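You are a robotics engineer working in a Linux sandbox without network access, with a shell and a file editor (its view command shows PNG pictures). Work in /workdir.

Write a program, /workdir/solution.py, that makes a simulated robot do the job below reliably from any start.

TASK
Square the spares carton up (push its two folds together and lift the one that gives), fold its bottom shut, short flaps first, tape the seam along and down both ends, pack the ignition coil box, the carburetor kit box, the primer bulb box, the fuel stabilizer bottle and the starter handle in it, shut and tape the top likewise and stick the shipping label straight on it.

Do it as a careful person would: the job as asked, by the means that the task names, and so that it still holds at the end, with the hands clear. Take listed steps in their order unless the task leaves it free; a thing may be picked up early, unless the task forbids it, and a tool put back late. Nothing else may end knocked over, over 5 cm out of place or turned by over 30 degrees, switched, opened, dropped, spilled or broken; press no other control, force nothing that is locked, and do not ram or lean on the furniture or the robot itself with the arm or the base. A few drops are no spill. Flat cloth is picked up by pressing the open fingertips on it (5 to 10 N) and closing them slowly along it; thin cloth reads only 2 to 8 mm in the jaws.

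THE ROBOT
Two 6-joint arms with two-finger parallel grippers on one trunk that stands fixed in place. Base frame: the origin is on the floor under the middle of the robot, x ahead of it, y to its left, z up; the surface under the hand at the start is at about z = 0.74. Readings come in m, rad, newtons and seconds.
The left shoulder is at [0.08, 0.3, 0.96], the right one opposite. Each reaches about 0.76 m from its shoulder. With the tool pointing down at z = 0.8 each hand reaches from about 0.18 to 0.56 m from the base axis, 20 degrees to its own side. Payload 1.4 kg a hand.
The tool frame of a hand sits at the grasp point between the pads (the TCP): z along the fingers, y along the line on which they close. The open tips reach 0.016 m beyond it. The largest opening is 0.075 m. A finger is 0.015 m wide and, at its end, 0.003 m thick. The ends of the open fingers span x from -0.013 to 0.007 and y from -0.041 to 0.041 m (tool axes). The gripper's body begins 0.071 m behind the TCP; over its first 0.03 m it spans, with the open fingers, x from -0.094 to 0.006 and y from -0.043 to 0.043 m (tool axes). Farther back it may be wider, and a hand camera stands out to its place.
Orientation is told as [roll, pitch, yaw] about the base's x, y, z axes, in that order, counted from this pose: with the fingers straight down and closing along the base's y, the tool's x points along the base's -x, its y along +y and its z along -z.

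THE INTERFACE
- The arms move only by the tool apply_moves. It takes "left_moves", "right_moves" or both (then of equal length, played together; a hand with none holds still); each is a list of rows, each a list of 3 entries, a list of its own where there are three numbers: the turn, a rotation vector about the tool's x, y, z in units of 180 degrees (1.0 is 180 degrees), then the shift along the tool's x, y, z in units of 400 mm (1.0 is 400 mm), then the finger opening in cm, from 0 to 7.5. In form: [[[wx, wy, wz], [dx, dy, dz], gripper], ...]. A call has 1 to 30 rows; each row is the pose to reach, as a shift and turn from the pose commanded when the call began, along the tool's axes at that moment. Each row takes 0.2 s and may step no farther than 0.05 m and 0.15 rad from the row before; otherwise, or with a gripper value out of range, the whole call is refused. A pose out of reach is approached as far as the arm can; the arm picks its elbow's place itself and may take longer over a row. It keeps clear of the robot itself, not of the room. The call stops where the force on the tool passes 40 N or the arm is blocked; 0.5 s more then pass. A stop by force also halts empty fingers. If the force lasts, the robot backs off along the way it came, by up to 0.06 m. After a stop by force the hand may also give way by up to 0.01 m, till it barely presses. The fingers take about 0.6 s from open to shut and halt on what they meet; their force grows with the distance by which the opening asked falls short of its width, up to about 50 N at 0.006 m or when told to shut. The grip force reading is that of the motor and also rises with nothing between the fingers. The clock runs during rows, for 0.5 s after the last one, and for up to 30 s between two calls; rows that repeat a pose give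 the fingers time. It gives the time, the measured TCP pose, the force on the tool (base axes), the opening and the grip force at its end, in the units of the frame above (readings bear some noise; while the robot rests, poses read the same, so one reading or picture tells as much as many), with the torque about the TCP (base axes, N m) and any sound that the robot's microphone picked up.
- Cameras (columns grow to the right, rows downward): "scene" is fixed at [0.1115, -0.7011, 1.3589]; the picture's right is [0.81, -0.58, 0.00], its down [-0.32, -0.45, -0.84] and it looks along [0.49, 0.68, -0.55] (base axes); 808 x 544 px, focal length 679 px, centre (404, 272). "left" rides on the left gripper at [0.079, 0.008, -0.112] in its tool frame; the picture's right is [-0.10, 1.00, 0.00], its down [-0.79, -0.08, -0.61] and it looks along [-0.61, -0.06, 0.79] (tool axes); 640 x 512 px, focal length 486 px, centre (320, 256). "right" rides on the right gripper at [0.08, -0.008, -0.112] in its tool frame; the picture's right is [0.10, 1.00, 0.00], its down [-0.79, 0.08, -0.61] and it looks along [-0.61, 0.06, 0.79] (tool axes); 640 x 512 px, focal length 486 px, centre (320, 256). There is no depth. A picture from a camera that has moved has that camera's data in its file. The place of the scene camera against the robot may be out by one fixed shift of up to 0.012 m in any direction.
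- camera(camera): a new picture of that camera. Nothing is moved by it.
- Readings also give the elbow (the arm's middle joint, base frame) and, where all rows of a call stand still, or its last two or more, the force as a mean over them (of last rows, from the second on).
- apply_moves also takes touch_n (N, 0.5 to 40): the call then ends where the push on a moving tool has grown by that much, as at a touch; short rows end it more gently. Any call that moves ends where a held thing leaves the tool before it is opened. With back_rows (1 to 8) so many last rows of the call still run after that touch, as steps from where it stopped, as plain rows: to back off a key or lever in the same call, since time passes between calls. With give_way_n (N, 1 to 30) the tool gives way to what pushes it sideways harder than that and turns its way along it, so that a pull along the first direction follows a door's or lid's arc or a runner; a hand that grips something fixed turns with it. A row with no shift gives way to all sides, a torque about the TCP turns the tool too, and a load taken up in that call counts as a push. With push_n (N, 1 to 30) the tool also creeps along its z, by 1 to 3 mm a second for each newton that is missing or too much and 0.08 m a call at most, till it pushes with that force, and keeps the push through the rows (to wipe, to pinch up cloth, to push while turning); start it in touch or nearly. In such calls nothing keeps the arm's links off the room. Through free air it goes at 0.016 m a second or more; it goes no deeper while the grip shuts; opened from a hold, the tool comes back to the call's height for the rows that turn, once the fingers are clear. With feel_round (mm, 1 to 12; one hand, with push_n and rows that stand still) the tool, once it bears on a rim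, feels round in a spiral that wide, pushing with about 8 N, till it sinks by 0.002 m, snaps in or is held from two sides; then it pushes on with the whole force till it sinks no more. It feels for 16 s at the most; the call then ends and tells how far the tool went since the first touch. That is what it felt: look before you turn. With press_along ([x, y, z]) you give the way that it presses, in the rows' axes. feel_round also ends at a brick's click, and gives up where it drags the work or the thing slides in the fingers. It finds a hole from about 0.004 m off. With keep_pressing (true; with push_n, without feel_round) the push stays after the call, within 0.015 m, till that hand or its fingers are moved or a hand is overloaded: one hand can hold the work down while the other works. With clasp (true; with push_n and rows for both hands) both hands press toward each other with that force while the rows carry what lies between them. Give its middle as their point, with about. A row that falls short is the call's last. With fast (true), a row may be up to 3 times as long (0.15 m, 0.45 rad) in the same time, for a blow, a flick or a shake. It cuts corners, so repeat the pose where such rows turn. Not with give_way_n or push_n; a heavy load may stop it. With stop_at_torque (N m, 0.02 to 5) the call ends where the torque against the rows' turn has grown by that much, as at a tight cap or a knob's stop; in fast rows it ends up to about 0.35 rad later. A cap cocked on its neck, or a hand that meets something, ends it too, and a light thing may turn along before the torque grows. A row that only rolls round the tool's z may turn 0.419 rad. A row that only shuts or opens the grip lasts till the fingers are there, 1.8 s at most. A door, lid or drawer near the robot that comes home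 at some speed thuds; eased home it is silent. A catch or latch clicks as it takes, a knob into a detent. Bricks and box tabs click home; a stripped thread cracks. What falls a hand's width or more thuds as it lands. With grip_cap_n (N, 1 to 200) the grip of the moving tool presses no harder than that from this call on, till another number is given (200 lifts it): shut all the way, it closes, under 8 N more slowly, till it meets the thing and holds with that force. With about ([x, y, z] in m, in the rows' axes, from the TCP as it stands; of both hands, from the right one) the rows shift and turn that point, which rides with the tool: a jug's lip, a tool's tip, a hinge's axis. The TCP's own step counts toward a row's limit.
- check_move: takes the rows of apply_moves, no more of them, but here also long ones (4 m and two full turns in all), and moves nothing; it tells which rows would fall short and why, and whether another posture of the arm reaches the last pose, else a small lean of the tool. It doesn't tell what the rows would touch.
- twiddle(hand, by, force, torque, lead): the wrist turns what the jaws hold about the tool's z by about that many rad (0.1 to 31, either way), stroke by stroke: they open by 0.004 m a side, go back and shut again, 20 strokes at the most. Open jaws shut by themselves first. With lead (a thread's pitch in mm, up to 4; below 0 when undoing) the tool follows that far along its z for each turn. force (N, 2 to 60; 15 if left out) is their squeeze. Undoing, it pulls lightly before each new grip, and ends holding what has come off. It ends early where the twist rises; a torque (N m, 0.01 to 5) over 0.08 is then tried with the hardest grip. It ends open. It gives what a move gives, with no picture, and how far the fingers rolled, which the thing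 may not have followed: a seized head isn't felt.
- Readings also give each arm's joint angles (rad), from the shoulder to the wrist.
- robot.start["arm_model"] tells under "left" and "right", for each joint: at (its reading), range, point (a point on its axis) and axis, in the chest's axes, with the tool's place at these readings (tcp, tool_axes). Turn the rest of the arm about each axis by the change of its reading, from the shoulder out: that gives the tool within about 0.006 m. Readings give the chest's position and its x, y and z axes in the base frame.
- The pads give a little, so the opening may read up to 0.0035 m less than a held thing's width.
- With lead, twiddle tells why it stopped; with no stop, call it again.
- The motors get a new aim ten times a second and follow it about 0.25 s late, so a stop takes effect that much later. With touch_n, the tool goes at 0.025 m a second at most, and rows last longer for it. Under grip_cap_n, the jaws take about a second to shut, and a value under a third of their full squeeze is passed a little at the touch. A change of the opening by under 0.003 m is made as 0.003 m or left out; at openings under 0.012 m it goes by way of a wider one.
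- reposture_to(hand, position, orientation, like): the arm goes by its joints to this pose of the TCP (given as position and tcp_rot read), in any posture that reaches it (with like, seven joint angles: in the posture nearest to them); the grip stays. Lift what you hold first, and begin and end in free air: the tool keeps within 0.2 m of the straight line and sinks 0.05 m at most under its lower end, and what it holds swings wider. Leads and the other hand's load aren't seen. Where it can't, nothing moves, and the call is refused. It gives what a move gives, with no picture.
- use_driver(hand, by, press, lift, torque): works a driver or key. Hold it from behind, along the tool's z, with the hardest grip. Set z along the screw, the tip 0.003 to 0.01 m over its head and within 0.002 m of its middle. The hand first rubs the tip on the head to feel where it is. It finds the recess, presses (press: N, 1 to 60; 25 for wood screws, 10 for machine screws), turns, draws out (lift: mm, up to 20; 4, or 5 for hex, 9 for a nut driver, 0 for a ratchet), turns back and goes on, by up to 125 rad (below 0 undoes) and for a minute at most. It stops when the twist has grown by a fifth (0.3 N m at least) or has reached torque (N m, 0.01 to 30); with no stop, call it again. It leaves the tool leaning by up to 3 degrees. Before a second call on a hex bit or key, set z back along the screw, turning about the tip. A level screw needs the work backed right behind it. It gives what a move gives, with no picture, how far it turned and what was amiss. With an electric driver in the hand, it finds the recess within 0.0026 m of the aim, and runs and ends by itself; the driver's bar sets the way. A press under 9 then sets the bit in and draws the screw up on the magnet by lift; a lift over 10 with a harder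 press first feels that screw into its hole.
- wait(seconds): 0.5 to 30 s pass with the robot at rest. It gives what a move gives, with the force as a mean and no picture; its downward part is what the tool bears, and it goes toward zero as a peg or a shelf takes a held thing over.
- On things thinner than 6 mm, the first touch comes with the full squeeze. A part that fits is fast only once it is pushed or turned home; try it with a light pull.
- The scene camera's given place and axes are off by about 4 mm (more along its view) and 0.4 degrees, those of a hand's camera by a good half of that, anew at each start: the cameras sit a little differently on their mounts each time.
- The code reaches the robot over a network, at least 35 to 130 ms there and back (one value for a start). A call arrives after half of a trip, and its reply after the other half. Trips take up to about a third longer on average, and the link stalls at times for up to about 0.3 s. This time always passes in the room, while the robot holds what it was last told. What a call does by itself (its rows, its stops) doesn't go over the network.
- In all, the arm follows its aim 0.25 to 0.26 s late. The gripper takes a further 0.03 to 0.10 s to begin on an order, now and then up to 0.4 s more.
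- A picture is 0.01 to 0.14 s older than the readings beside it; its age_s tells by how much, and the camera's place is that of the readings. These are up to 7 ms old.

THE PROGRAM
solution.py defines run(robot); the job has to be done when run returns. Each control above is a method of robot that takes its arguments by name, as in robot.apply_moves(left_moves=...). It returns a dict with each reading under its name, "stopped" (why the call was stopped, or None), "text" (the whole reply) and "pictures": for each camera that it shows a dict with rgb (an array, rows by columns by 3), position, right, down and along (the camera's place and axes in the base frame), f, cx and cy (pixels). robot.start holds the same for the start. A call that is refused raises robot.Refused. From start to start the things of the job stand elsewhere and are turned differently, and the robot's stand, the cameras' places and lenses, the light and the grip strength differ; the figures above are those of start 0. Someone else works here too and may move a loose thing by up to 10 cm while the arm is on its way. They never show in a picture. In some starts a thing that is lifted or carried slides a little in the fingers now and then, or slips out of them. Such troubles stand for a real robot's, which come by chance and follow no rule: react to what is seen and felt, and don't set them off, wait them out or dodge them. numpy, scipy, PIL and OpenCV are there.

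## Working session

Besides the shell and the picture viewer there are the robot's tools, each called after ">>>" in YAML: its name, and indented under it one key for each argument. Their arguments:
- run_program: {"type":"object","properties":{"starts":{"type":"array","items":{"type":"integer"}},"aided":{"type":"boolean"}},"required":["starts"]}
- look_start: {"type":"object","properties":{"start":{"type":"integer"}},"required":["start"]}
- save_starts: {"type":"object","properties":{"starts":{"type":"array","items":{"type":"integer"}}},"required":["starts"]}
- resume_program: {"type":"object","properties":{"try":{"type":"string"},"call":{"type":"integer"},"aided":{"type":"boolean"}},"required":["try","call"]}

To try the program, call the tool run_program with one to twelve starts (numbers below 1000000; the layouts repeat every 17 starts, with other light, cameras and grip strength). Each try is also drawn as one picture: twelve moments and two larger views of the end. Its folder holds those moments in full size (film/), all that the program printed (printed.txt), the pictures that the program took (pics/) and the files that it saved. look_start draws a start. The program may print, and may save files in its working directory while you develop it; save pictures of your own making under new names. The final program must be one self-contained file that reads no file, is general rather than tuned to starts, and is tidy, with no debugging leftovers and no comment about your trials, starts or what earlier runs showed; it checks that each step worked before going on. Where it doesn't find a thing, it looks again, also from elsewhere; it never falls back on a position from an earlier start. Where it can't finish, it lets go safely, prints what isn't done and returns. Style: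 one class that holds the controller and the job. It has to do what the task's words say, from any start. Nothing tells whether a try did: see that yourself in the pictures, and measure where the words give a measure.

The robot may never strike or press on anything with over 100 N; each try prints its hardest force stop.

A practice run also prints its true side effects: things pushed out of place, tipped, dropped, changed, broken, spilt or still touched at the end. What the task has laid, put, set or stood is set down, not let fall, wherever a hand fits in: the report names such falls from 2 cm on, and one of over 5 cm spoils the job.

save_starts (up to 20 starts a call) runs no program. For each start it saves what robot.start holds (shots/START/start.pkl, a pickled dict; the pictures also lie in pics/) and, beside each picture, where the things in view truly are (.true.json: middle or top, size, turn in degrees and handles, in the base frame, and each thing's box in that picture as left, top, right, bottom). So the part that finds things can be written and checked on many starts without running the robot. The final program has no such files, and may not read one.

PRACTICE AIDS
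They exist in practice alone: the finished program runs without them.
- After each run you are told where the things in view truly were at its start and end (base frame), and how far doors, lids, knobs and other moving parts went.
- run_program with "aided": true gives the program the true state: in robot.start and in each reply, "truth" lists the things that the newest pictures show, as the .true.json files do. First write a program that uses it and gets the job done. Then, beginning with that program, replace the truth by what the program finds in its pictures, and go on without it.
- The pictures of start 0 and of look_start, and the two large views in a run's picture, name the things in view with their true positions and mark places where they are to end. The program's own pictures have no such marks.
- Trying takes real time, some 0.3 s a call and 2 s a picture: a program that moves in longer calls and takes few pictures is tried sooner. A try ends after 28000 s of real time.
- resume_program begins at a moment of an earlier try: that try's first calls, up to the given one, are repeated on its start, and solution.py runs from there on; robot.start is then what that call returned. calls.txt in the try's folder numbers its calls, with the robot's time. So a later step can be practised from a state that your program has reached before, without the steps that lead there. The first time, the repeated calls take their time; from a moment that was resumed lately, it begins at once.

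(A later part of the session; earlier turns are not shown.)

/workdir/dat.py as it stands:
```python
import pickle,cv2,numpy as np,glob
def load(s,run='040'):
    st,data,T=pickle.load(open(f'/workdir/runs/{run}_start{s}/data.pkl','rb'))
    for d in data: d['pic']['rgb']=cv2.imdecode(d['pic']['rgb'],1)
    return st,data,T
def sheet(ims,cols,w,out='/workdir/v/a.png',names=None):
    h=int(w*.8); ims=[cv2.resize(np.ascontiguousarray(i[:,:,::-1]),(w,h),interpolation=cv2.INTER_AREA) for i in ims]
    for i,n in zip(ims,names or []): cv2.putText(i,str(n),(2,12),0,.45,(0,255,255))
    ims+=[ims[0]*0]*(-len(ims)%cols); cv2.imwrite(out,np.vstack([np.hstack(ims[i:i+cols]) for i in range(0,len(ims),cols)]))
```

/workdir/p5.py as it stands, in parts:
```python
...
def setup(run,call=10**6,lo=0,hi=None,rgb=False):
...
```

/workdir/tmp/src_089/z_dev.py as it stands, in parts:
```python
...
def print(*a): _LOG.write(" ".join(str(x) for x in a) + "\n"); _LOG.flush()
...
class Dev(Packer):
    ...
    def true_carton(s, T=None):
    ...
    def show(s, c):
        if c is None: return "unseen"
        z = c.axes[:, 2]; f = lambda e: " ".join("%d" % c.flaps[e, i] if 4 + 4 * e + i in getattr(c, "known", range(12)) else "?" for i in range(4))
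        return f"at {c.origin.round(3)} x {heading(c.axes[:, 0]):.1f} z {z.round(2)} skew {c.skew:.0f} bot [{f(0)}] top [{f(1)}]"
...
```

```bash
cd /workdir && awk '/MARK taping the bottom/,0' runs/089_start46/log.txt | cut -c1-220 | head -90
```

```text
MARK taping the bottom call 383 t 704.5 cpu 82
   carry [0.39 0.  ] -90 [ 0.  0. -1.] 1.13
   find carton #397 1 -0 -1 mm -0.1 deg sk 88/88 0.90 221 | 18 8 -1 mm 63.4 deg sk 89/88 0.25 225
   find leaflet #397 31 2 mm 2.8 deg 0.34 122 | 32 -5 mm 2.3 deg 0.33 120
   carry [0.39 0.  ] -90 [-1.  0. -0.] 0.79
   find carton #410 2 -1 73 mm 0.0 deg sk 90/88 0.80 253 | -12 6 28 mm 2.8 deg sk 86/88 0.19 271
   find leaflet #410 29 -1 mm 3.1 deg 0.39 64 | 30 -0 mm 2.5 deg 0.36 64
   carry [0.39 0.  ] -90 [-1. -0. -0.] 0.65
   find carton #415 -2 -1 73 mm 0.0 deg sk 90/88 0.25 96 | -141 -95 73 mm 0.0 deg sk 90/88 0.07 26
   find carton #423 -10 -0 73 mm 0.4 deg sk 91/88 0.88 279 | 34 -2 28 mm 2.5 deg sk 90/88 0.66 262
   find leaflet #423 24 -1 mm 2.7 deg 0.40 75 | 25 -1 mm 2.9 deg 0.36 75
   carry [0.39 0.  ] -90 [-1.  0. -0.] 0.7
   find carton #436 -4 -0 73 mm 0.1 deg sk 91/88 0.89 274 | 40 -3 28 mm -0.2 deg sk 91/88 0.67 261
   find leaflet #436 23 -2 mm 2.8 deg 0.44 71 | 24 -2 mm 2.4 deg 0.42 72
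   carry [0.39 0.  ] -90 [-1. -0. -0.] 0.68
   find carton #449 0 -1 73 mm 0.1 deg sk 92/88 0.85 239 | 44 -4 28 mm 1.3 deg sk 91/88 0.61 234
   find leaflet #449 24 -3 mm 3.4 deg 0.34 83 | 24 -2 mm 3.0 deg 0.33 83
   carry [0.39 0.  ] -90 [-1. -0. -0.] 0.79
   find carton #462 0 -1 73 mm -0.0 deg sk 92/88 0.81 201 | 40 -5 28 mm 0.6 deg sk 93/88 0.53 190
   carry [0.39 0.  ] -90 [ 0. -0. -1.] 1.13
   find carton #475 9 -1 73 mm -0.2 deg sk 92/88 0.77 232 | 97 -1 73 mm -0.1 deg sk 92/88 0.16 225
   carry [0.39 0.  ] -90 [ 0.  0. -1.] 1.13
   find carton #488 14 -1 73 mm -0.1 deg sk 92/88 0.86 223 | 14 -1 73 mm -0.1 deg sk 92/88 0.86 224
   find leaflet #488 36 3 mm 0.8 deg 0.37 120 | 34 4 mm 1.5 deg 0.36 121
Trouble: the carton didn't come to stand as it should
    at stand:1791 < open_top:2227 < attempt:2261 #488
== trouble #489 at [0.359 0.    0.79 ] x -92.2 z [ 0. -0.  1.] skew 88 bot [? 90 ? ?] top [0 1 0 1]
   find carton #497 14 -2 73 mm -0.1 deg sk 92/88 0.89 239
   carry [0.39 0.  ] -90 [ 0. -0. -1.] 1.13
   find carton #510 10 -2 73 mm 0.2 deg sk 91/88 0.97 222 | 11 -2 73 mm 0.2 deg sk 91/88 0.97 221
   find leaflet #510 26 1 mm 2.3 deg 0.40 130 | 30 -1 mm 1.2 deg 0.37 127
   carry [0.39 0.  ] -90 [-1. -0. -0.] 0.63
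   find carton #523 13 -2 73 mm 0.1 deg sk 92/88 0.85 255 | 56 -6 28 mm -0.7 deg sk 92/88 0.61 239
   carry [0.39 0.  ] -90 [-1. -0. -0.] 0.65
   find carton #536 9 -1 73 mm 0.2 deg sk 92/88 0.86 258 | 52 -5 28 mm 0.4 deg sk 92/88 0.65 231
   carry [0.39 0.  ] -90 [-1.  0. -0.] 0.71
   find carton #549 2 -0 73 mm 0.0 deg sk 92/88 0.78 198 | 43 -5 28 mm 0.6 deg sk 93/88 0.49 188
   carry [0.39 0.  ] -90 [ 0.  0. -1.] 1.11
   find carton #562 6 -1 73 mm -0.1 deg sk 92/88 0.75 221 | 77 -0 73 mm 0.0 deg sk 92/88 0.17 214
   carry [0.39 0.  ] -90 [ 0.  0. -1.] 1.1
   find carton #575 16 0 73 mm -0.2 deg sk 92/88 0.86 191 | 17 -1 73 mm -0.2 deg sk 92/88 0.77 185
   carry [0.39 0.  ] -90 [-1.  0. -0.] 0.37
   find carton #588 8 -2 73 mm 0.1 deg sk 92/88 0.85 257 | 51 -6 28 mm -1.3 deg sk 92/88 0.63 231
   carry [0.39 0.  ] -90 [-1. -0. -0.] 0.57
   find carton #601 -7 -1 73 mm 0.3 deg sk 92/88 0.81 208 | 19 1 28 mm 4.6 deg sk 91/88 0.41 209
Trouble: the carton didn't come to stand as it should
    at stand:1791 < open_top:2227 < attempt:2261 #601
== trouble #602 at [0.294 0.001 0.79 ] x -89.6 z [ 0. -0.  1.] skew 88 bot [? ? ? ?] top [0 1 0 1]
   find carton #610 3 0 73 mm -0.0 deg sk 92/88 0.93 216
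   carry [0.39 0.  ] -90 [ 0. -0. -1.] 1.1
   find carton #623 11 -1 73 mm 0.0 deg sk 91/88 0.92 214 | -10 -1 73 mm 0.1 deg sk 92/88 0.45 198
   carry [0.39 0.  ] -90 [-1.  0. -0.] 0.7
   find carton #636 -15 1 73 mm 0.2 deg sk 91/88 0.86 214 | -15 1 73 mm 0.2 deg sk 91/88 0.85 213
   carry [0.39 0.  ] -90 [ 0. -0. -1.] 1.07
   find carton #649 9 -1 73 mm 0.1 deg sk 91/88 0.90 239 | -9 -1 73 mm 0.2 deg sk 91/88 0.38 219
   carry [0.39 0.  ] -90 [-1. -0. -0.] 0.67
   find carton #662 -6 1 73 mm 0.2 deg sk 91/88 0.89 202 | -5 -1 73 mm 1.0 deg sk 91/88 0.61 178
   carry [0.39 0.  ] -90 [ 0.  0. -1.] 1.1
   find carton #675 5 -1 73 mm 0.2 deg sk 91/88 0.97 186 | 102 2 73 mm 0.3 deg sk 91/88 0.22 269
   carry [0.39 0.  ] -90 [ 0. -0. -1.] 1.07
   find carton #688 6 0 73 mm -1.1 deg sk 92/88 0.84 200 | 52 -2 73 mm -1.2 deg sk 92/88 0.23 174
   carry [0.39 0.  ] -90 [ 0.  0. -1.] 1.11
   find carton #701 4 -3 73 mm 0.3 deg sk 92/88 0.92 212 | 4 -3 73 mm 0.3 deg sk 92/88 0.91 211
   carry [0.39 0.  ] -90 [ 0.  0. -1.] 1.09
   find carton #714 4 -2 73 mm -0.1 deg sk 92/88 0.87 227 | 4 -2 73 mm -0.1 deg sk 92/88 0.86 228
Trouble: the carton didn't come to stand as it should
    at stand:1791 < open_top:2227 < attempt:2261 #714
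== trouble #715 at [0.345 0.    0.79 ] x -94.0 z [ 0. -0.  1.] skew 88 bot [? ? ? ?] top [0 1 0 1]
   find carton #723 3 -1 73 mm -0.1 deg sk 92/88 0.89 233
   carry [0.39 0.  ] -90 [ 0.  0. -1.] 1.12
   find carton #736 6 -1 73 mm -0.1 deg sk 92/88 0.83 203 | 6 -1 73 mm -0.1 deg sk 92/88 0.83 203
   carry [0.39 0.  ] -90 [-1. -0. -0.] 0.56
   find carton #749 -3 -1 73 mm -0.2 deg sk 92/88 0.82 234 | 43 -9 28 mm -0.4 deg sk 92/88 0.52 223
   carry [0.39 0.  ] -90 [ 0.  0. -1.] 1.01
   find carton #762 2 -1 73 mm 0.0 deg sk 92/88 0.78 173 | 2 -1 73 mm 0.0 deg sk 92/88 0.78 173
   carry [0.39 0.  ] -90 [ 0.  0. -1.] 1.06
   find carton #775 9 -2 73 mm 0.4 deg sk 92/88 0.89 230 | 9 -2 73 mm 0.4 deg sk 92/88 0.89 229
   carry [0.39 0.  ] -90 [-1.  0. -0.] 0.5
   find carton #788 4 1 73 mm -0.2 deg sk 92/88 0.86 259 | 47 -3 28 mm -0.1 deg sk 91/88 0.66 227
   carry [0.39 0.  ] -90 [-1.  0. -0.] 0.51
   find carton #801 0 -2 73 mm 0.1 deg sk 92/88 0.77 218 | 44 -15 28 mm 0.8 deg sk 92/88 0.57 247
   carry [0.39 0.  ] -90 [-1. -0. -0.] 0.52
   find carton #814 5 1 73 mm 0.1 deg sk 92/88 0.89 238 | 48 -2 28 mm 0.4 deg sk 92/88 0.60 215
   carry [0.39 0.  ] -90 [-1.  0. -0.] 0.54
   find carton #827 -0 -0 73 mm 0.0 deg sk 92/88 0.84 244 | 42 -4 28 mm 2.4 deg sk 92/88 0.62 237
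Trouble: the carton didn't come to stand as it should
    at stand:1791 < open_top:2227 < attempt:2261 #827
== trouble #828 at [0.354 0.001 0.79 ] x -92.2 z [0. 0. 1.] skew 88 bot [? 89 ? ?] top [0 1 0 1]
   find carton #836 2 -1 73 mm -0.0 deg sk 91/88 0.90 246
   carry [0.365 0.   ] -90 [-1. -0. -0.] 0.08
```

```bash
cd /workdir && cat src/h_tape.py; python3 pv.py 3 640 089_46:408:left 089_46:409:right 089_46:410:scene 089_46:395:left 089_46:396:right 089_46:397:scene
```

```text
    # ------------------------------------------------------------ taping

    def hold_flaps(self, end, force=15.0):
        """The left hand's open fingers lay both long flaps down, near the end at which the tape will arrive."""
        top, along = seam(self.carton)
        R = frame(-along * sin(38) - UP * cos(38), along)
        way = [(touching(top + 0.068 * along + (0.056 * cos(a) + gap) * UP, UP, R), R, min(7.5, 200 * (0.076 - 0.056 * sin(a))),
                -UP * push) for a, gap, push in [(35, 0.035, 0), (35, 0.005, 0)] + [(a, 0, (a - 40) / 5) for a in range(45, 91, 9)]]
        self.travel("left", *way[0][:3])
        self.check_carton()
        self.maybe = [self.carton]
        self.move({"left": way[1:] + [(None, None, None, -force * UP)]}, speed=0.04, hold=2)
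        flaps = self.carton.flaps.copy()
        flaps[end] = 90
        self.carton = altered(self.carton, flaps=flaps)

    def tape(self, end):
        """Tapes a seam, puts the gun back and looks at the tape."""
        if end not in self.sealed:
            self.roll_tape(end)
        self.park("left")
        if "tape gun" in self.homes:
            if not self.hand["right"].load:
                self.take("right", "tape gun", GUN_GRASP)
            self.put("right", self.homes["tape gun"])
        if not self.tape_is_whole(end):
            self.sealed.discard(end)
            raise RuntimeError("the tape has a gap, or doesn't hold the flaps down")
        self.runs = 0

    def tape_is_whole(self, end):
        """Whether the flaps stay down, and the tape, which is of a deeper colour than the card, shows all along its way."""
        pictures = self.see_carton()
        if self.carton.flaps[end, LONG].min() < 75:
            return False
        self.carton = altered(bent(self.carton, end, range(4), 90), taped={*self.carton.taped, end})
        (top, along), (far, over, near) = seam(self.carton), tape_way(self.carton)
        for h, (spot, normal) in (("right", far[1:]), ("left", near[::2])):
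            pictures += self.view(h, spot, 0.3, facing=normal)
        cells = [(spot - down * UP, normal) for spot, normal in (far[1:], near[::2]) for down in (0, 0.02)]
        cells += [(top + x * along, UP) for x in np.linspace(-0.096, 0.096, 11)]
        depths = [tape_depth(pictures, *cell, np.cross(UP, along), self.obstacles("carton")) for cell in cells]
        print("   tape", f"#{self.n}", np.round(depths, 2))  #D
        return not any(depth < 0.13 for depth in depths)

    def roll_tape(self, end):
        """Rolls the tape on from end to end and cuts it, while the left hand holds the flaps and the carton.

        The roller goes round the edges without pressing, or it would shoot over them. The tape is heard to rip off
        the roll while it is being laid, and to snap when it is cut."""
        self.stand(end, self.slanted)
        self.park("left")
        self.take("right", "tape gun", GUN_GRASP)
        self.hold_flaps(end)
        self.trace("held")  #D
        (top, along), (far, over, near) = seam(self.carton), tape_way(self.carton)
        across, aside = np.cross(UP, along), (0, 0, 0.007, -0.007)[self.runs % 4]
        shift = aside * across - 0.004 * UP

        def at(spot, normal, gap=0.0, force=0.0, drag=0.0, lean=None):
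            p, R = gun_pose(GUN_GRASP, self.carton, spot, normal, gap, lean)
            return p + shift, R, 0, drag * np.cross(across, normal) - force * normal

        def backed(way, **options):
            self.move({"right": way, "left": [(None, None, None, -14 * UP - 0.7 * w[3] * vec(1, 1, 0)) for w in way]},
                      strict=False, **options)

        def touched(spot, normal):
            """How far along the face the roller is from a spot on it; the shift takes up how far it is off its line."""
            off = self.point("right") - shift - spot - ROLLER_RADIUS * normal
            print(f"   #{self.n} run {(spot + off - top) @ along:.3f} {(spot + off - top)[2]:.3f} n {off @ normal * 1e3:.1f} side {(off + shift) @ across * 1e3:.1f} Fn {-self.felt('right') @ normal:.1f} drag {self.felt('right') @ np.cross(across, normal):.1f} sh {(1e3 * shift).round()}")  #D
            shift[:] += 0.8 * normal * np.clip(off @ normal, -0.008, 0.008) - 0.4 * across * ((off + shift) @ across - aside)
            return off @ np.cross(across, normal)

        def land(spot, normal):
            self.settle("right", within=0.002)
            backed([at(spot, normal, 0.004), at(spot, normal, 0, ROLLER_FORCE)], speed=0.03, hold=2)
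            touched(spot, normal)
            backed([at(spot, normal, 0, ROLLER_FORCE)], hold=2)

        def roll(goal, normal):
            """Rolls on in steps till it is near the goal, the harder the longer it sticks; gives the spot reached."""
            onward, before, urge = np.cross(across, normal), -9, 0
            for _ in range(20):
                run = touched(goal, normal)
                if run > -0.004:
                    return goal + run * onward
                before, urge = run, (urge + 1) * (run < before + 0.004)
                step = min(0.03, 0.002 - run)
                backed([at(goal + (run + step * f / 3) * onward, normal, 0, ROLLER_FORCE, 1 + min(urge, 6)) for f in (1, 2, 3)], speed=0.05)
            raise RuntimeError("the tape gun doesn't roll on")

        def finish(face, following):
            (_, last, normal), (first, _, onward) = face, following
            spot, edge = roll(last, normal), last + BRINK * onward
            backed([at(spot, normal), at(spot, normal, 0.006), *[at(edge, normal * cos(a) + onward * sin(a), 0.006) for a in (0, 30, 60, 90)],
                    at(first, onward, 0.006)], speed=0.04)
            land(first, onward)

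        self.travel("right", *at(*far[::2], 0.012)[:3])
        self.see_held("right")  #D
        self.heard, self.runs = "", self.runs + 1
        land(*far[::2])
        self.trace("touch")  #D
        finish(far, over)
        roll(top - 0.02 * along, UP)
        self.trace("half")  #D
        if "rip" not in self.sounds():
            raise RuntimeError("the tape didn't stick")
        self.hold_aside([self.balls("right", self.solve("right", *pose)[0]) for pose in gun_poses(GUN_GRASP, self.carton)[5:]])
        finish(over, near)
        spot = roll(*near[1:])
        self.sounds()
        for lean in (-35, -30, -25, -20):
            backed([at(spot, along, 0, ROLLER_FORCE, lean=lean)], speed=0.05)
            if "snap" in self.sounds():
                break
        self.sealed.add(end)
        backed([at(spot, along, lean=lean), at(spot, along, 0.03, lean=lean)], speed=0.04)
        self.move({"left": [(None, None, None, ZERO), (self.aim("left")[0] + 0.03 * UP,)]}, speed=0.06)

    def sounds(self):
        """What has been heard since this was last asked."""
        heard, self.heard = self.heard, ""
        return heard

    def hold_aside(self, gun_ways):
        """The left hand leaves the seam, which the tape holds by now, and presses on the carton beside it."""
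        (top, along), (p, R) = seam(self.carton), self.aim("left")
        side, boxes = np.cross(along, UP), self.obstacles("carton")
        self.move({"left": [(p, R, None, ZERO), (p + 0.012 * UP,), (p + 0.012 * UP + 0.04 * side - 0.04 * R[:, 2],)]}, speed=0.06)
        spots = touching(top + 0.055 * side - 0.03 * along, UP, self.turns)
        k, _ = self.best("left", [(spots + rise * UP, self.turns, boxes, panels(self.carton), other)
                                  for rise, other in [(0.03, gun_ways[0])] + [(0, other) for other in gun_ways]],
                         0.5 * (1 + self.turns[:, 2, 2]))
        if k is None:
            raise RuntimeError("the left hand can't hold the carton beside the seam")
        self.travel("left", spots[k] + 0.03 * UP, self.turns[k], 0)
        self.move({"left": [(spots[k],), (None, None, None, -12 * UP)]}, speed=0.05)
```

View /workdir/v/a.png

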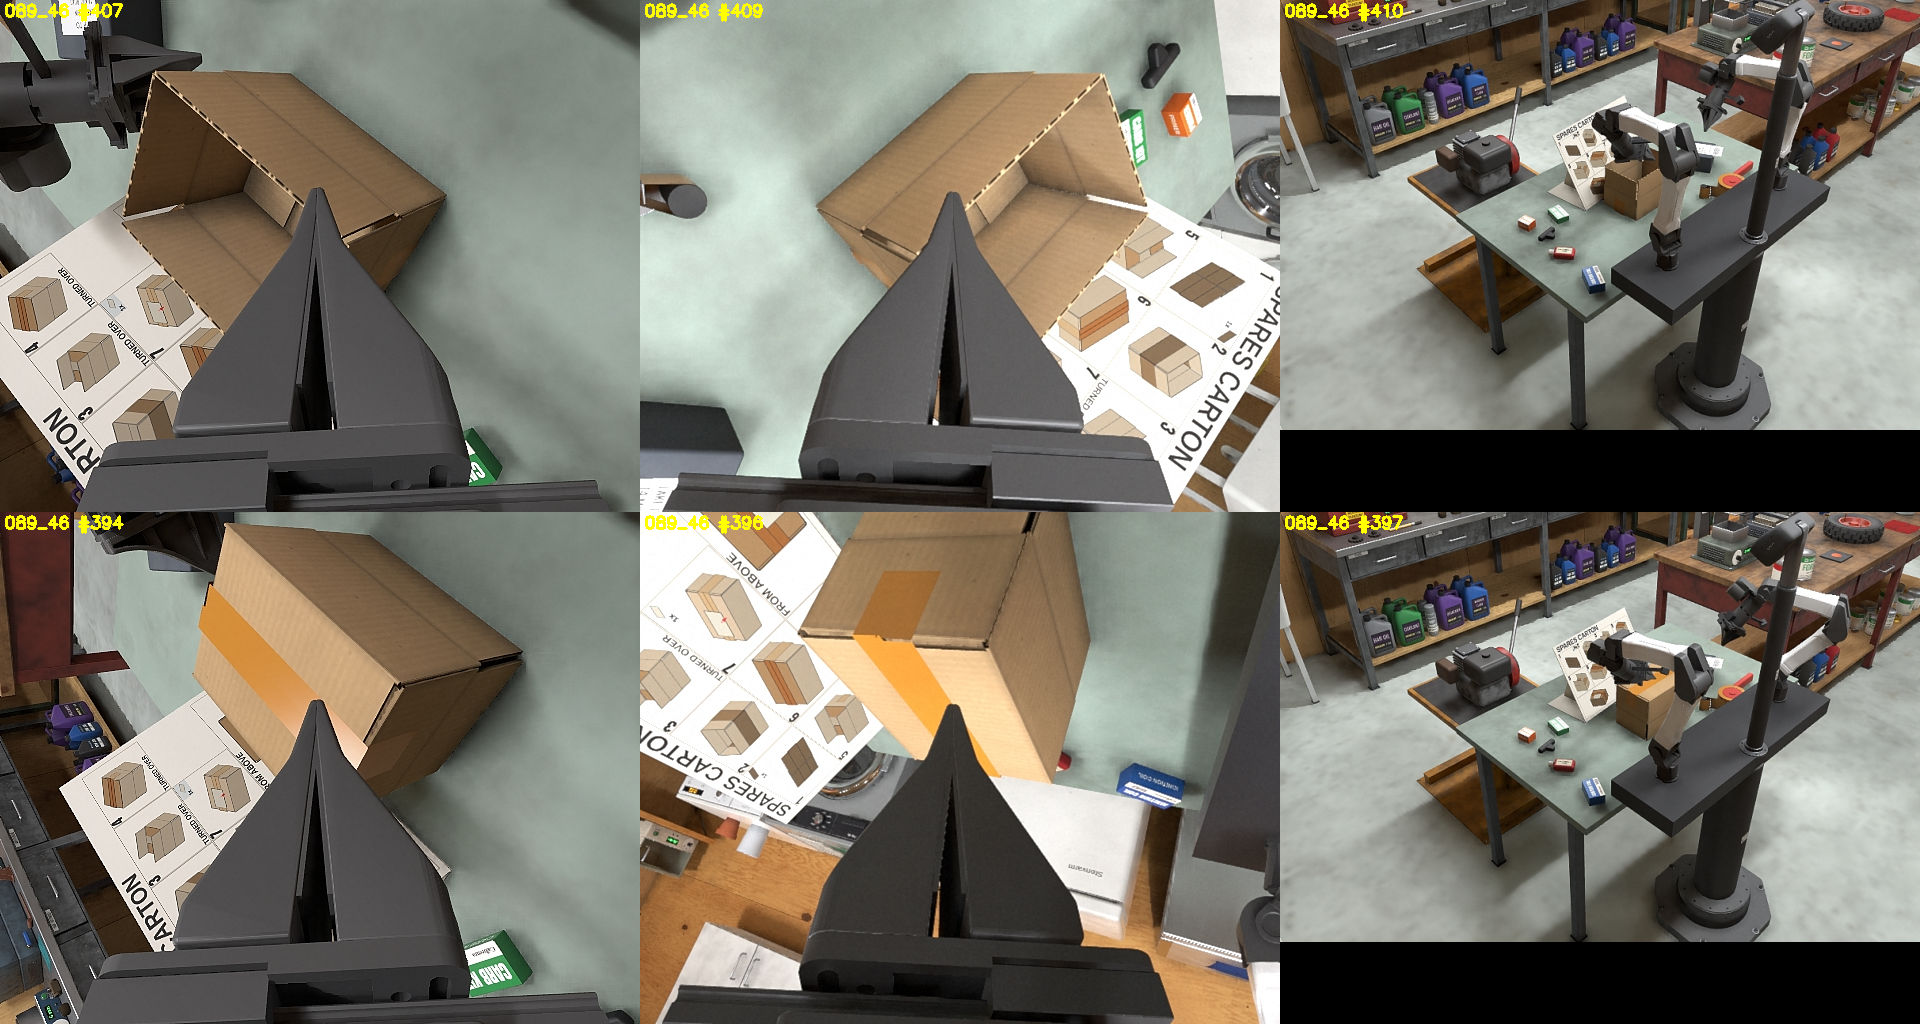

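```bash
cd /workdir && cat src/c_see.py; cat p5.py pv.py
```

```text
# ---------------------------------------------------------------- pictures

# A tint is log(red / green) + i log(blue / green). Colours: the hue, seen from the table's tint, and the
# strengths between which a pixel comes to count.
TABLE_TINT, GREY_TINT = -0.05 - 0.08j, 0.08 + 0.09j
COLOURS = {"blue": (130, 0.1, 0.4), "green": (-150, 0.12, 0.4), "red": (0, 0.25, 0.6), "orange": (-47, 0.5, 0.75),
           "card": (-41, 0.03, 0.36)}
EDGE = np.r_[np.linspace(0.04, 0.16, 10), 0, -np.linspace(0.16, 0.04, 10)]

# How far off the arms, the scene camera and a thing's pose may be, and how far from a model edges are sought.
ARM_SPREAD, SCENE_SPREAD = np.repeat([0.02, 0.02, 0.01, 0.002, 0.004], 3), np.repeat([0.007, 0.006], 3)
POSE_SPREAD = vec(0.03, 0.03, 15)
NEAR = (0.012, 0.007, 0.004, 0.004)
FAR = (0.03, 0.02) + NEAR


def ramp(value, low, high):
    return np.clip((value - low) / (high - low), 0, 1)


def camera_pose(shot):
    axes = np.array([shot["right"], shot["down"], shot["along"]]).T
    return np.array(shot["position"]), Rotation.from_matrix(axes).as_matrix()


def project(picture, points):
    """The pixels (..., 2) of points (..., 3), and their depths."""
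    local = (points - picture.eye) @ picture.axes
    return picture.centre + picture.focal * local[..., :2] / np.maximum(local[..., 2:], 0.01), local[..., 2]


def blocked(eye, points, boxes, reach=np.inf):
    """Whether the rays from the eye through the points meet a box within reach (1 is as far as the point)."""
    centre, axes, half = (np.array(part) for part in zip(*boxes))
    start = np.einsum("...bi,bij->...bj", eye[..., None, :] - centre, axes)
    rays = np.einsum("ni,bij->nbj", points - eye, axes) + 1e-12
    a, b = (-half - start) / rays, (half - start) / rays
    near, far = np.minimum(a, b).max(2), np.maximum(a, b).min(2)
    return ((near < far) & (far > 0) & (near < reach)).any(1)


def shadow(picture, hulls):
    """The pixels that convex bodies cover, each given by its corners."""
    cover = np.zeros((2 * picture.centre[::-1]).astype(int), np.uint8)
    for corners in hulls:
        pixels, depth = project(picture, corners)
        if depth.min() > 0.01:
            cv2.fillConvexPoly(cover, cv2.convexHull(np.clip(pixels, -9000, 9000).astype(np.int32)), 1)
    return cover


def develop(rgb, cover):
    """A picture's four layers: two of tint as against a usual table's, light, and whether it is uncovered."""
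    logs = np.log(cv2.GaussianBlur(rgb.astype(np.float32), (0, 0), 0.9) + 8)
    red, blue = logs[..., 0] - logs[..., 1], logs[..., 2] - logs[..., 1]
    red = np.where(logs[..., 0] > np.log(255), np.maximum(red, -0.7 * blue), red)
    layers = [red - TABLE_TINT.real, blue - TABLE_TINT.imag, logs.mean(2) - 4.4, 2 - 4 * cover.astype(np.float32)]
    return np.clip(128.5 + 80 * np.dstack(layers), 0, 255).astype(np.uint8)


def balance(picture, table):
    """Makes a developed picture's tint and light count from those of the table."""
    red, blue, light, free = (picture.image.transpose(2, 0, 1) - np.float32(128)) / 80
    unclipped = ramp(light, 1.135, 1.1)
    red, blue = (red - table.real) * unclipped, (blue - table.imag) * unclipped
    bare = (np.exp(-(red ** 2 + blue ** 2) / 0.002) * unclipped * (free > 0) * (light > -0.2))[::8, ::8] + 1e-6
    lit = bare * light[::8, ::8]
    local = (cv2.GaussianBlur(lit, (0, 0), 3) + 0.01 * lit.sum() / bare.sum()) / (cv2.GaussianBlur(bare, (0, 0), 3) + 0.01)
    picture.image[..., :3] = np.clip(128.5 + 80 * np.dstack([red, blue, light - cv2.resize(local, light.shape[::-1])]), 0, 255)


def table_tint(pictures, spots):
    """The most common tint near the usual that developed pictures show at these spots of the table."""
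    shown = [tones(picture, project(picture, spots[None, ~blocked(picture.eye, spots, FURNITURE[1:], 1)])[0])
             for picture in pictures]
    tints = np.concatenate([[0]] + [tint[(np.abs(tint) < 0.2) & (light < 1.08)] for _, tint, light in shown])
    table = np.median(tints.real) + 1j * np.median(tints.imag)
    for _ in range(6):
        table = np.average(tints, weights=np.exp(-np.abs(tints - table) ** 2 / 0.002))
    return complex(table)


def sample(image, pixels):
    """An image's values at pixels (n, m, 2); 0 outside it."""
    return cv2.remap(image, np.clip(pixels, -9, 9999).astype(np.float32) - 0.5, None, cv2.INTER_LINEAR)


def tones(picture, pixels):
    """Which of the pixels (n, m, 2) can be seen, and the tint and light of those."""
    values = sample(picture.image, pixels)
    seen = values[..., 3] == 255
    red, blue, light, _ = (values[seen].T - np.float32(128)) / 80
    return seen, red + 1j * blue, light


def likeness(picture, pixels, colours):
    """How much the pixels (n, m, 2) look like one of these colours, from 0 to 1; nan where they can't be seen."""
    (seen, tint, light), values, maps = tones(picture, pixels), np.full(pixels.shape[:2], np.nan, np.float32), []
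    pale = ramp(np.abs(tint - 0.8 * GREY_TINT), 0.28, 0.18)
    grey = ramp((tint * np.conj(GREY_TINT)).real / abs(GREY_TINT) ** 2, 0.2, 0.8)
    for colour in colours.split():
        if colour in COLOURS:
            hue, low, high = COLOURS[colour]
            maps.append(ramp(np.abs(tint), low, high) * ramp(np.abs(wrap(np.angle(tint, deg=True) - hue)), 36, 20))
        elif colour == "table":
            maps.append(ramp(np.abs(tint), 0.11, 0.06) * ramp(light, -0.9, -0.5))
        elif colour == "bare":
            maps.append(ramp(np.abs(tint), 0.065, 0.03) * ramp(light, -0.9, -0.5))
        else:
            maps.append(pale * {"grey": grey, "white": ramp(light, 0.06, 0.26), "dark": grey * ramp(light, -0.2, -0.55)}[colour])
    values[seen] = np.max(maps, 0)
    return values


def tape_depth(pictures, spot, normal, across, others):
    """How much less blue a spot of the seam is than the card beside it, in the picture that shows it best, or nan."""
    aside = np.array([-0.012, -0.006, 0.006, 0.012, -0.048, -0.042, -0.036, 0.036, 0.042, 0.048])
    for picture in sorted(pictures, key=lambda p: -p.focal * (p.eye - spot) @ normal / norm(p.eye - spot) ** 2):
        seen, tint, _ = tones(picture, project(picture, spot + aside[None, :, None] * across)[0])
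        if (seen[0, :4].all() and seen.sum() >= 7 and unit(picture.eye - spot) @ normal > 0.3
                and not blocked(picture.eye, spot[None], others, 1)[0]):
            return np.median(tint[4:].imag) - np.median(tint[:4].imag)
    return np.nan


def box_points(boxes, which, places):
    centre, axes, half = (np.array(part)[which] for part in zip(*boxes))
    return centre + np.einsum("nij,nj->ni", axes, places * half)


def outline(picture, boxes, others):
    """Points on the outline of boxes that the others don't hide.

    For each: the box, the place in it (-1 to 1 each way), the pixel and the outward normal."""
    which, places, ways = [], [], []
    for i, (centre, axes, half) in enumerate(boxes):
        eye, step = (picture.eye - centre) @ axes, 9 * max(norm(picture.eye - centre), 0.2) / picture.focal
        for a, b, c in product(range(3), (-1, 1), (-1, 1)):
            count = int(2 * half[a] / step + 0.5)
            if count and (b * eye[a - 1] > half[a - 1]) != (c * eye[a - 2] > half[a - 2]):
                edge = np.zeros((count, 3))
                edge[:, a], edge[:, a - 1], edge[:, a - 2] = (2 * np.arange(count) + 1) / count - 1, b, c
                which, places, ways = which + [i] * count, places + list(edge), ways + [axes[:, a]] * count
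    which, places, ways = np.array(which, int), np.reshape(places, (-1, 3)), np.reshape(ways, (-1, 3))
    points = box_points(boxes, which, places)
    pixels, depth = project(picture, points)
    out = unit(np.cross(ways, points - picture.eye))
    out *= (np.sign((out * (points - box_points(boxes, which, 0))).sum(1)) * depth / picture.focal)[:, None]
    keep = (depth > 0.04) & (np.abs(pixels - picture.centre) < picture.centre - 4).all(1)
    for beyond, among, reach in ((0.3, boxes, np.inf), (5, boxes, np.inf), (0, others, 0.98)):
        keep[keep] = ~blocked(picture.eye, (points + beyond * out)[keep], among, reach)
    return which[keep], places[keep], pixels[keep], unit(out[keep] @ picture.axes[:, :2])


def find_edges(picture, colours, pixels, normals, reach):
    """How far along the normals the colours end (nan where they don't), and which points can be seen at all."""
    steps = np.arange(-reach - 5, reach + 5.1, 0.5)
    profiles = likeness(picture, pixels[:, None] + normals[:, None] * steps[:, None], colours)
    drop = np.lib.stride_tricks.sliding_window_view(profiles, len(EDGE), 1) @ EDGE
    best = np.nan_to_num(drop - 0.25 * np.abs(steps[10:-10]) / reach, nan=-1).argmax(1)
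    return np.where(drop[np.arange(len(best)), best] > 0.35, steps[10:-10][best], np.nan), ~np.isnan(drop[:, 2 * reach])


def fit(build, guess, spread, pictures, reaches, others, expected=0):
    """Fits a model to the edges in pictures. build(values) gives its parts and may move the cameras.

    Gives the values, the share of the outline in sight that lies on an edge, and that outline's length in points."""
    values = np.array(guess, float)
    for reach in (*reaches, None):
        matches, good, seen = [], 0, 0
        for (k, (boxes, colours)), picture in product(enumerate(build(values)), pictures):
            which, places, pixels, normals = outline(picture, boxes, others)
            if len(which):
                scale = picture.focal / max(norm(boxes[0][0] - picture.eye), 0.15)
                far = max(3, round((reach or 0.006) * scale))
                offsets, visible = find_edges(picture, colours, pixels, normals, far)
                ok = ~np.isnan(offsets)
                good, seen = good + (visible & (np.abs(offsets) < max(2, 0.003 * scale))).sum(), seen + visible.sum()
                targets = (pixels * normals).sum(1) + offsets
                matches.append((k, picture, which[ok], places[ok], normals[ok], targets[ok], np.full(ok.sum(), far / 4)))
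        if reach is None or not matches:
            return values, good / max(seen, 1), seen

        def misses(trial):
            parts = build(trial)
            return np.concatenate([(project(picture, box_points(parts[k][0], which, places))[0] * normals).sum(1) - targets
                                   for k, picture, which, places, normals, targets, _ in matches])

        miss, scales = misses(values), np.concatenate([match[-1] for match in matches])
        slopes = np.stack([misses(values + 1e-3 * step) - miss for step in np.diag(spread)], 1) * 1e3
        change = np.zeros(len(values))
        for _ in range(8):
            weighted = slopes.T / (1 + ((miss + slopes @ change) / scales) ** 2) / np.maximum(2 * scales, 3) ** 2
            change = -np.linalg.solve(weighted @ slopes + np.eye(len(values)), weighted @ miss + (values - expected) / spread)
        values = values + change * spread


def search(parts, middle, face, pictures, others, reach, bearings, random):
    """The likeliest changes (x, y, turn about the middle) that bring parts to where the pictures show them.

    face: axes whose third is the way in which the thing chiefly shows. What the other boxes cover doesn't count."""
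    marks, free = [], [1 - shadow(picture, [c + (CUBE * (half + 0.004)) @ R.T for c, R, half in others]) for picture in pictures]
    for boxes, colours in parts[::-1]:
        boxes = moved(boxes, -vec(*middle[:2], TABLE), np.eye(3))
        inside = box_points(boxes, np.arange(100) % len(boxes), random.uniform(-0.9, 0.9, (100, 3)))
        local = inside @ face
        width = 0.012 + 0.04 * np.ptp(local, axis=0).max()
        ring = random.uniform(local.min(0) - 2 * width * (1 - UP), local.max(0) + 2 * width * (1 - UP), (1500, 3)) @ face.T
        ring = ring[np.abs(box_distance(ring, boxes).min(1) - width) < width / 2][:50]
        marks += [(inside, colours, 1), (ring, colours, -0.5)]
    marks += [(inside, colours.split()[0], 1), (ring, "table", face[2, 2] ** 2)]
    cell = 0.55 * width
    count, rim = int(reach / cell), int(max(norm(points[:, :2]).max() for points, _, _ in marks) / cell) + 1
    grid = cell * np.moveaxis(np.mgrid[-count - rim:count + rim + 1, -count - rim:count + rim + 1], 0, -1)

    @cache
    def evidence(colours, height):
        """The sums over the pictures of likeness and of sight, each to be multiplied by the normal of the face seen."""
        world, total = np.dstack([middle[:2] + grid, np.full(grid.shape[:2], TABLE + 1.5 * cell * height)]), 0
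        for picture, mask in zip(pictures, free):
            view, pixels = (picture.eye - world) / (picture.eye[2] - TABLE), project(picture, world)[0]
            like = likeness(picture, pixels, colours) - 0.3
            sight = ~np.isnan(like) * sample(mask, pixels) / np.maximum(norm(view), 0.5) ** 3
            total = total + np.float32(view) * np.float32([np.nan_to_num(like) * sight, sight])[..., None]
        return total

    size, found = 2 * count + 1, []
    scores = np.zeros((len(bearings), size, size), np.float32)
    for score, axes in zip(scores, about(UP, bearings)):
        for points, colours, weight in marks:
            cells = np.round(points @ axes.T / vec(cell, cell, 1.5 * cell)).astype(int) + [rim, rim, 0]
            layers = {k: evidence(colours, k) @ np.float32(axes @ face[:, 2]) for k in set(cells[:, 2])}
            layers = {k: like / (np.abs(sight) + 0.5) for k, (like, sight) in layers.items()}
            score += weight / len(points) * sum(layers[k][i:i + size, j:j + size] for i, j, k in cells)
        score[(middle[:2] + grid[rim:-rim, rim:-rim]) @ (axes @ face)[:2, 2] > 0.01] = -9
    for _ in range(6):
        k, i, j = np.unravel_index(scores.argmax(), scores.shape)
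        found.append(np.r_[grid[i + rim, j + rim], bearings[k]])
        scores[np.abs(wrap(bearings - bearings[k])) < 45, max(i - 5, 0):i + 6, max(j - 5, 0):j + 6] = -9
    return found
"""offline harness on pics.pkl / states.pkl"""
import glob,sys,time,os,pickle
os.chdir('/workdir')
from dat import sheet
exec(''.join(open(f).read() for f in sorted(glob.glob('/workdir/src/[a-z]_*.py'))))
class Rob:
    rows=0; Refused=Exception
def records(run):
    f=open(f'/workdir/runs/{run}/pics.pkl','rb'); yield pickle.load(f)
    try:
        while True: yield pickle.load(f)
    except EOFError: pass
def setup(run,call=10**6,lo=0,hi=None,rgb=False):
    it=records(run); r=Rob(); r.start=next(it); os.makedirs('tmp/p',exist_ok=True); os.chdir('tmp/p'); P=Dev(r,state=(run,call)); os.chdir('/workdir'); pics=[]
    P.save=lambda:0
    for d in it:
        if not lo<=d['n']<=(hi or call): continue
        p=SimpleNamespace(**d); im=cv2.imdecode(p.png,1)
        hid=shadow(p,p.cover); hid[410:]|=p.source in HANDS; p.image=develop(im,hid); pics.append(p)
        if rgb: p.rgb=im
        del p.png
    P.place_cameras(pics)
    if run<'072' and pics: P.learn_tints(pics)
    else:
        for p in pics: balance(p,P.tints[p.source])
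    return P,pics
def draw(P,p,name,thing,size=None,mag=1):
    im=cv2.resize(p.rgb,None,fx=mag,fy=mag,interpolation=cv2.INTER_CUBIC); U=[]
    for b,c in parts_of(name,thing):
        w,pl,px,nm=outline(p,b,P.obstacles(name,'unknown'))
        if not len(w): continue
        sc=p.focal/max(norm(b[0][0]-p.eye),.15); off,vis=find_edges(p,c,px,nm,max(3,round(.006*sc))); U+=list(px[vis])
        for u,o,v in zip(px,off,vis):
            if v: cv2.circle(im,tuple((u*mag*16-8).astype(int)),24,(0,255,0) if abs(o)<max(2,.003*sc) else (255,0,255),-1,cv2.LINE_AA,4)
    if len(U)<8: return None
    if size is None: return im
    c=(np.min(U,0)+np.max(U,0))/2*mag; s=int(max(np.ptp(U,axis=0).max()*1.3,size)*mag)
    return cv2.getRectSubPix(im,(int(s*1.25),s),tuple(c))
"""pv.py cols width  run:call:cam[:x0,y0,x1,y1] ..."""
from p5 import *
ims=[]
for a in sys.argv[3:]:
    run,n,cam,*crop=a.split(':'); it=records(run.replace('_','_start')); next(it)
    d=min((d for d in it if d['source']==cam and abs(d['n']-int(n))<40),key=lambda d:abs(d['n']-int(n)))
    im=cv2.imdecode(d['png'],1)[:,:,::-1].copy()
    if crop: x0,y0,x1,y1=map(int,crop[0].split(',')); im=im[y0:y1,x0:x1]
    w=int(sys.argv[2]); im=cv2.resize(im,(w,w*im.shape[0]//im.shape[1]),interpolation=cv2.INTER_CUBIC if w>im.shape[1] else cv2.INTER_AREA)
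    cv2.putText(im,f"{run} #{d['n']}",(4,16),0,.55,(0,255,255),2); ims.append(im)
import mont; mont.mont(ims,'v/a.png',int(sys.argv[1]),1,['']*len(ims))
```

```bash
cd /workdir && awk '/MARK packing the carb/,/MARK packing the fuel/' runs/089_start43/log.txt | grep -E "packed|find carton" | cut -c1-200; cat > p35.py <<'E'
from p5 import *
run=sys.argv[1]; lo,hi=int(sys.argv[2]),int(sys.argv[3])
P,pics=setup(run,hi,lo=lo,hi=hi)
for p in pics:
    c=P.true_carton(p.truth); print(p.n,p.source,round(p.t),P.show(c))
E
python3 p35.py 089_start43 450 512
```

```text
== packed #451 at [0.389 0.004 0.79 ] x -88.6 z [0. 0. 1.] skew 90 bot [90 ? 90 91] top [1 ? 0 -49]
   find carton #456 -1 1 -0 mm -0.5 deg sk 90/90 0.84 301
453 left 778 at [0.389 0.004 0.79 ] x -88.6 z [-0. -0.  1.] skew 90 bot [? ? 90 91] top [1 -45 0 -49]
455 right 781 at [0.389 0.004 0.79 ] x -88.6 z [-0.  0.  1.] skew 90 bot [? 92 ? ?] top [1 -45 0 -49]
456 scene 781 at [0.389 0.004 0.79 ] x -88.6 z [-0.  0.  1.] skew 90 bot [? 92 ? ?] top [1 -45 0 -49]
459 left 788 at [0.389 0.004 0.79 ] x -88.6 z [-0.  0.  1.] skew 90 bot [90 92 90 ?] top [1 -45 ? -49]
468 left 804 at [0.389 0.004 0.79 ] x -88.6 z [0. 0. 1.] skew 90 bot [90 ? ? 91] top [1 -45 0 -49]
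469 scene 804 at [0.389 0.004 0.79 ] x -88.6 z [ 0. -0.  1.] skew 90 bot [90 ? 90 91] top [1 -45 0 -49]
472 left 807 at [0.389 0.004 0.79 ] x -88.6 z [-0.  0.  1.] skew 90 bot [? 92 ? ?] top [1 -45 0 -49]
484 left 822 at [ 0.384 -0.012  0.79 ] x -89.3 z [0. 0. 1.] skew 90 bot [? 91 ? ?] top [1 -45 0 -54]
487 left 828 at [ 0.384 -0.012  0.79 ] x -89.3 z [0. 0. 1.] skew 90 bot [? ? 90 90] top [1 -45 0 -54]
488 scene 828 at [ 0.384 -0.012  0.79 ] x -89.3 z [0. 0. 1.] skew 90 bot [? ? 90 90] top [1 -45 0 -54]
489 left 828 at [ 0.384 -0.012  0.79 ] x -89.3 z [0. 0. 1.] skew 90 bot [? ? 90 90] top [1 -45 0 -54]
490 right 828 at [ 0.384 -0.012  0.79 ] x -89.3 z [0. 0. 1.] skew 90 bot [? ? 90 90] top [1 -45 0 -54]
508 left 847 at [ 0.384 -0.012  0.79 ] x -89.4 z [-0.  0.  1.] skew 90 bot [90 ? 90 90] top [1 ? 0 -54]
510 right 850 at [ 0.384 -0.012  0.79 ] x -89.4 z [-0.  0.  1.] skew 90 bot [? 90 ? ?] top [1 -45 0 -54]
511 scene 850 at [ 0.384 -0.012  0.79 ] x -89.4 z [-0.  0.  1.] skew 90 bot [? 90 ? ?] top [1 -45 0 -54]
```

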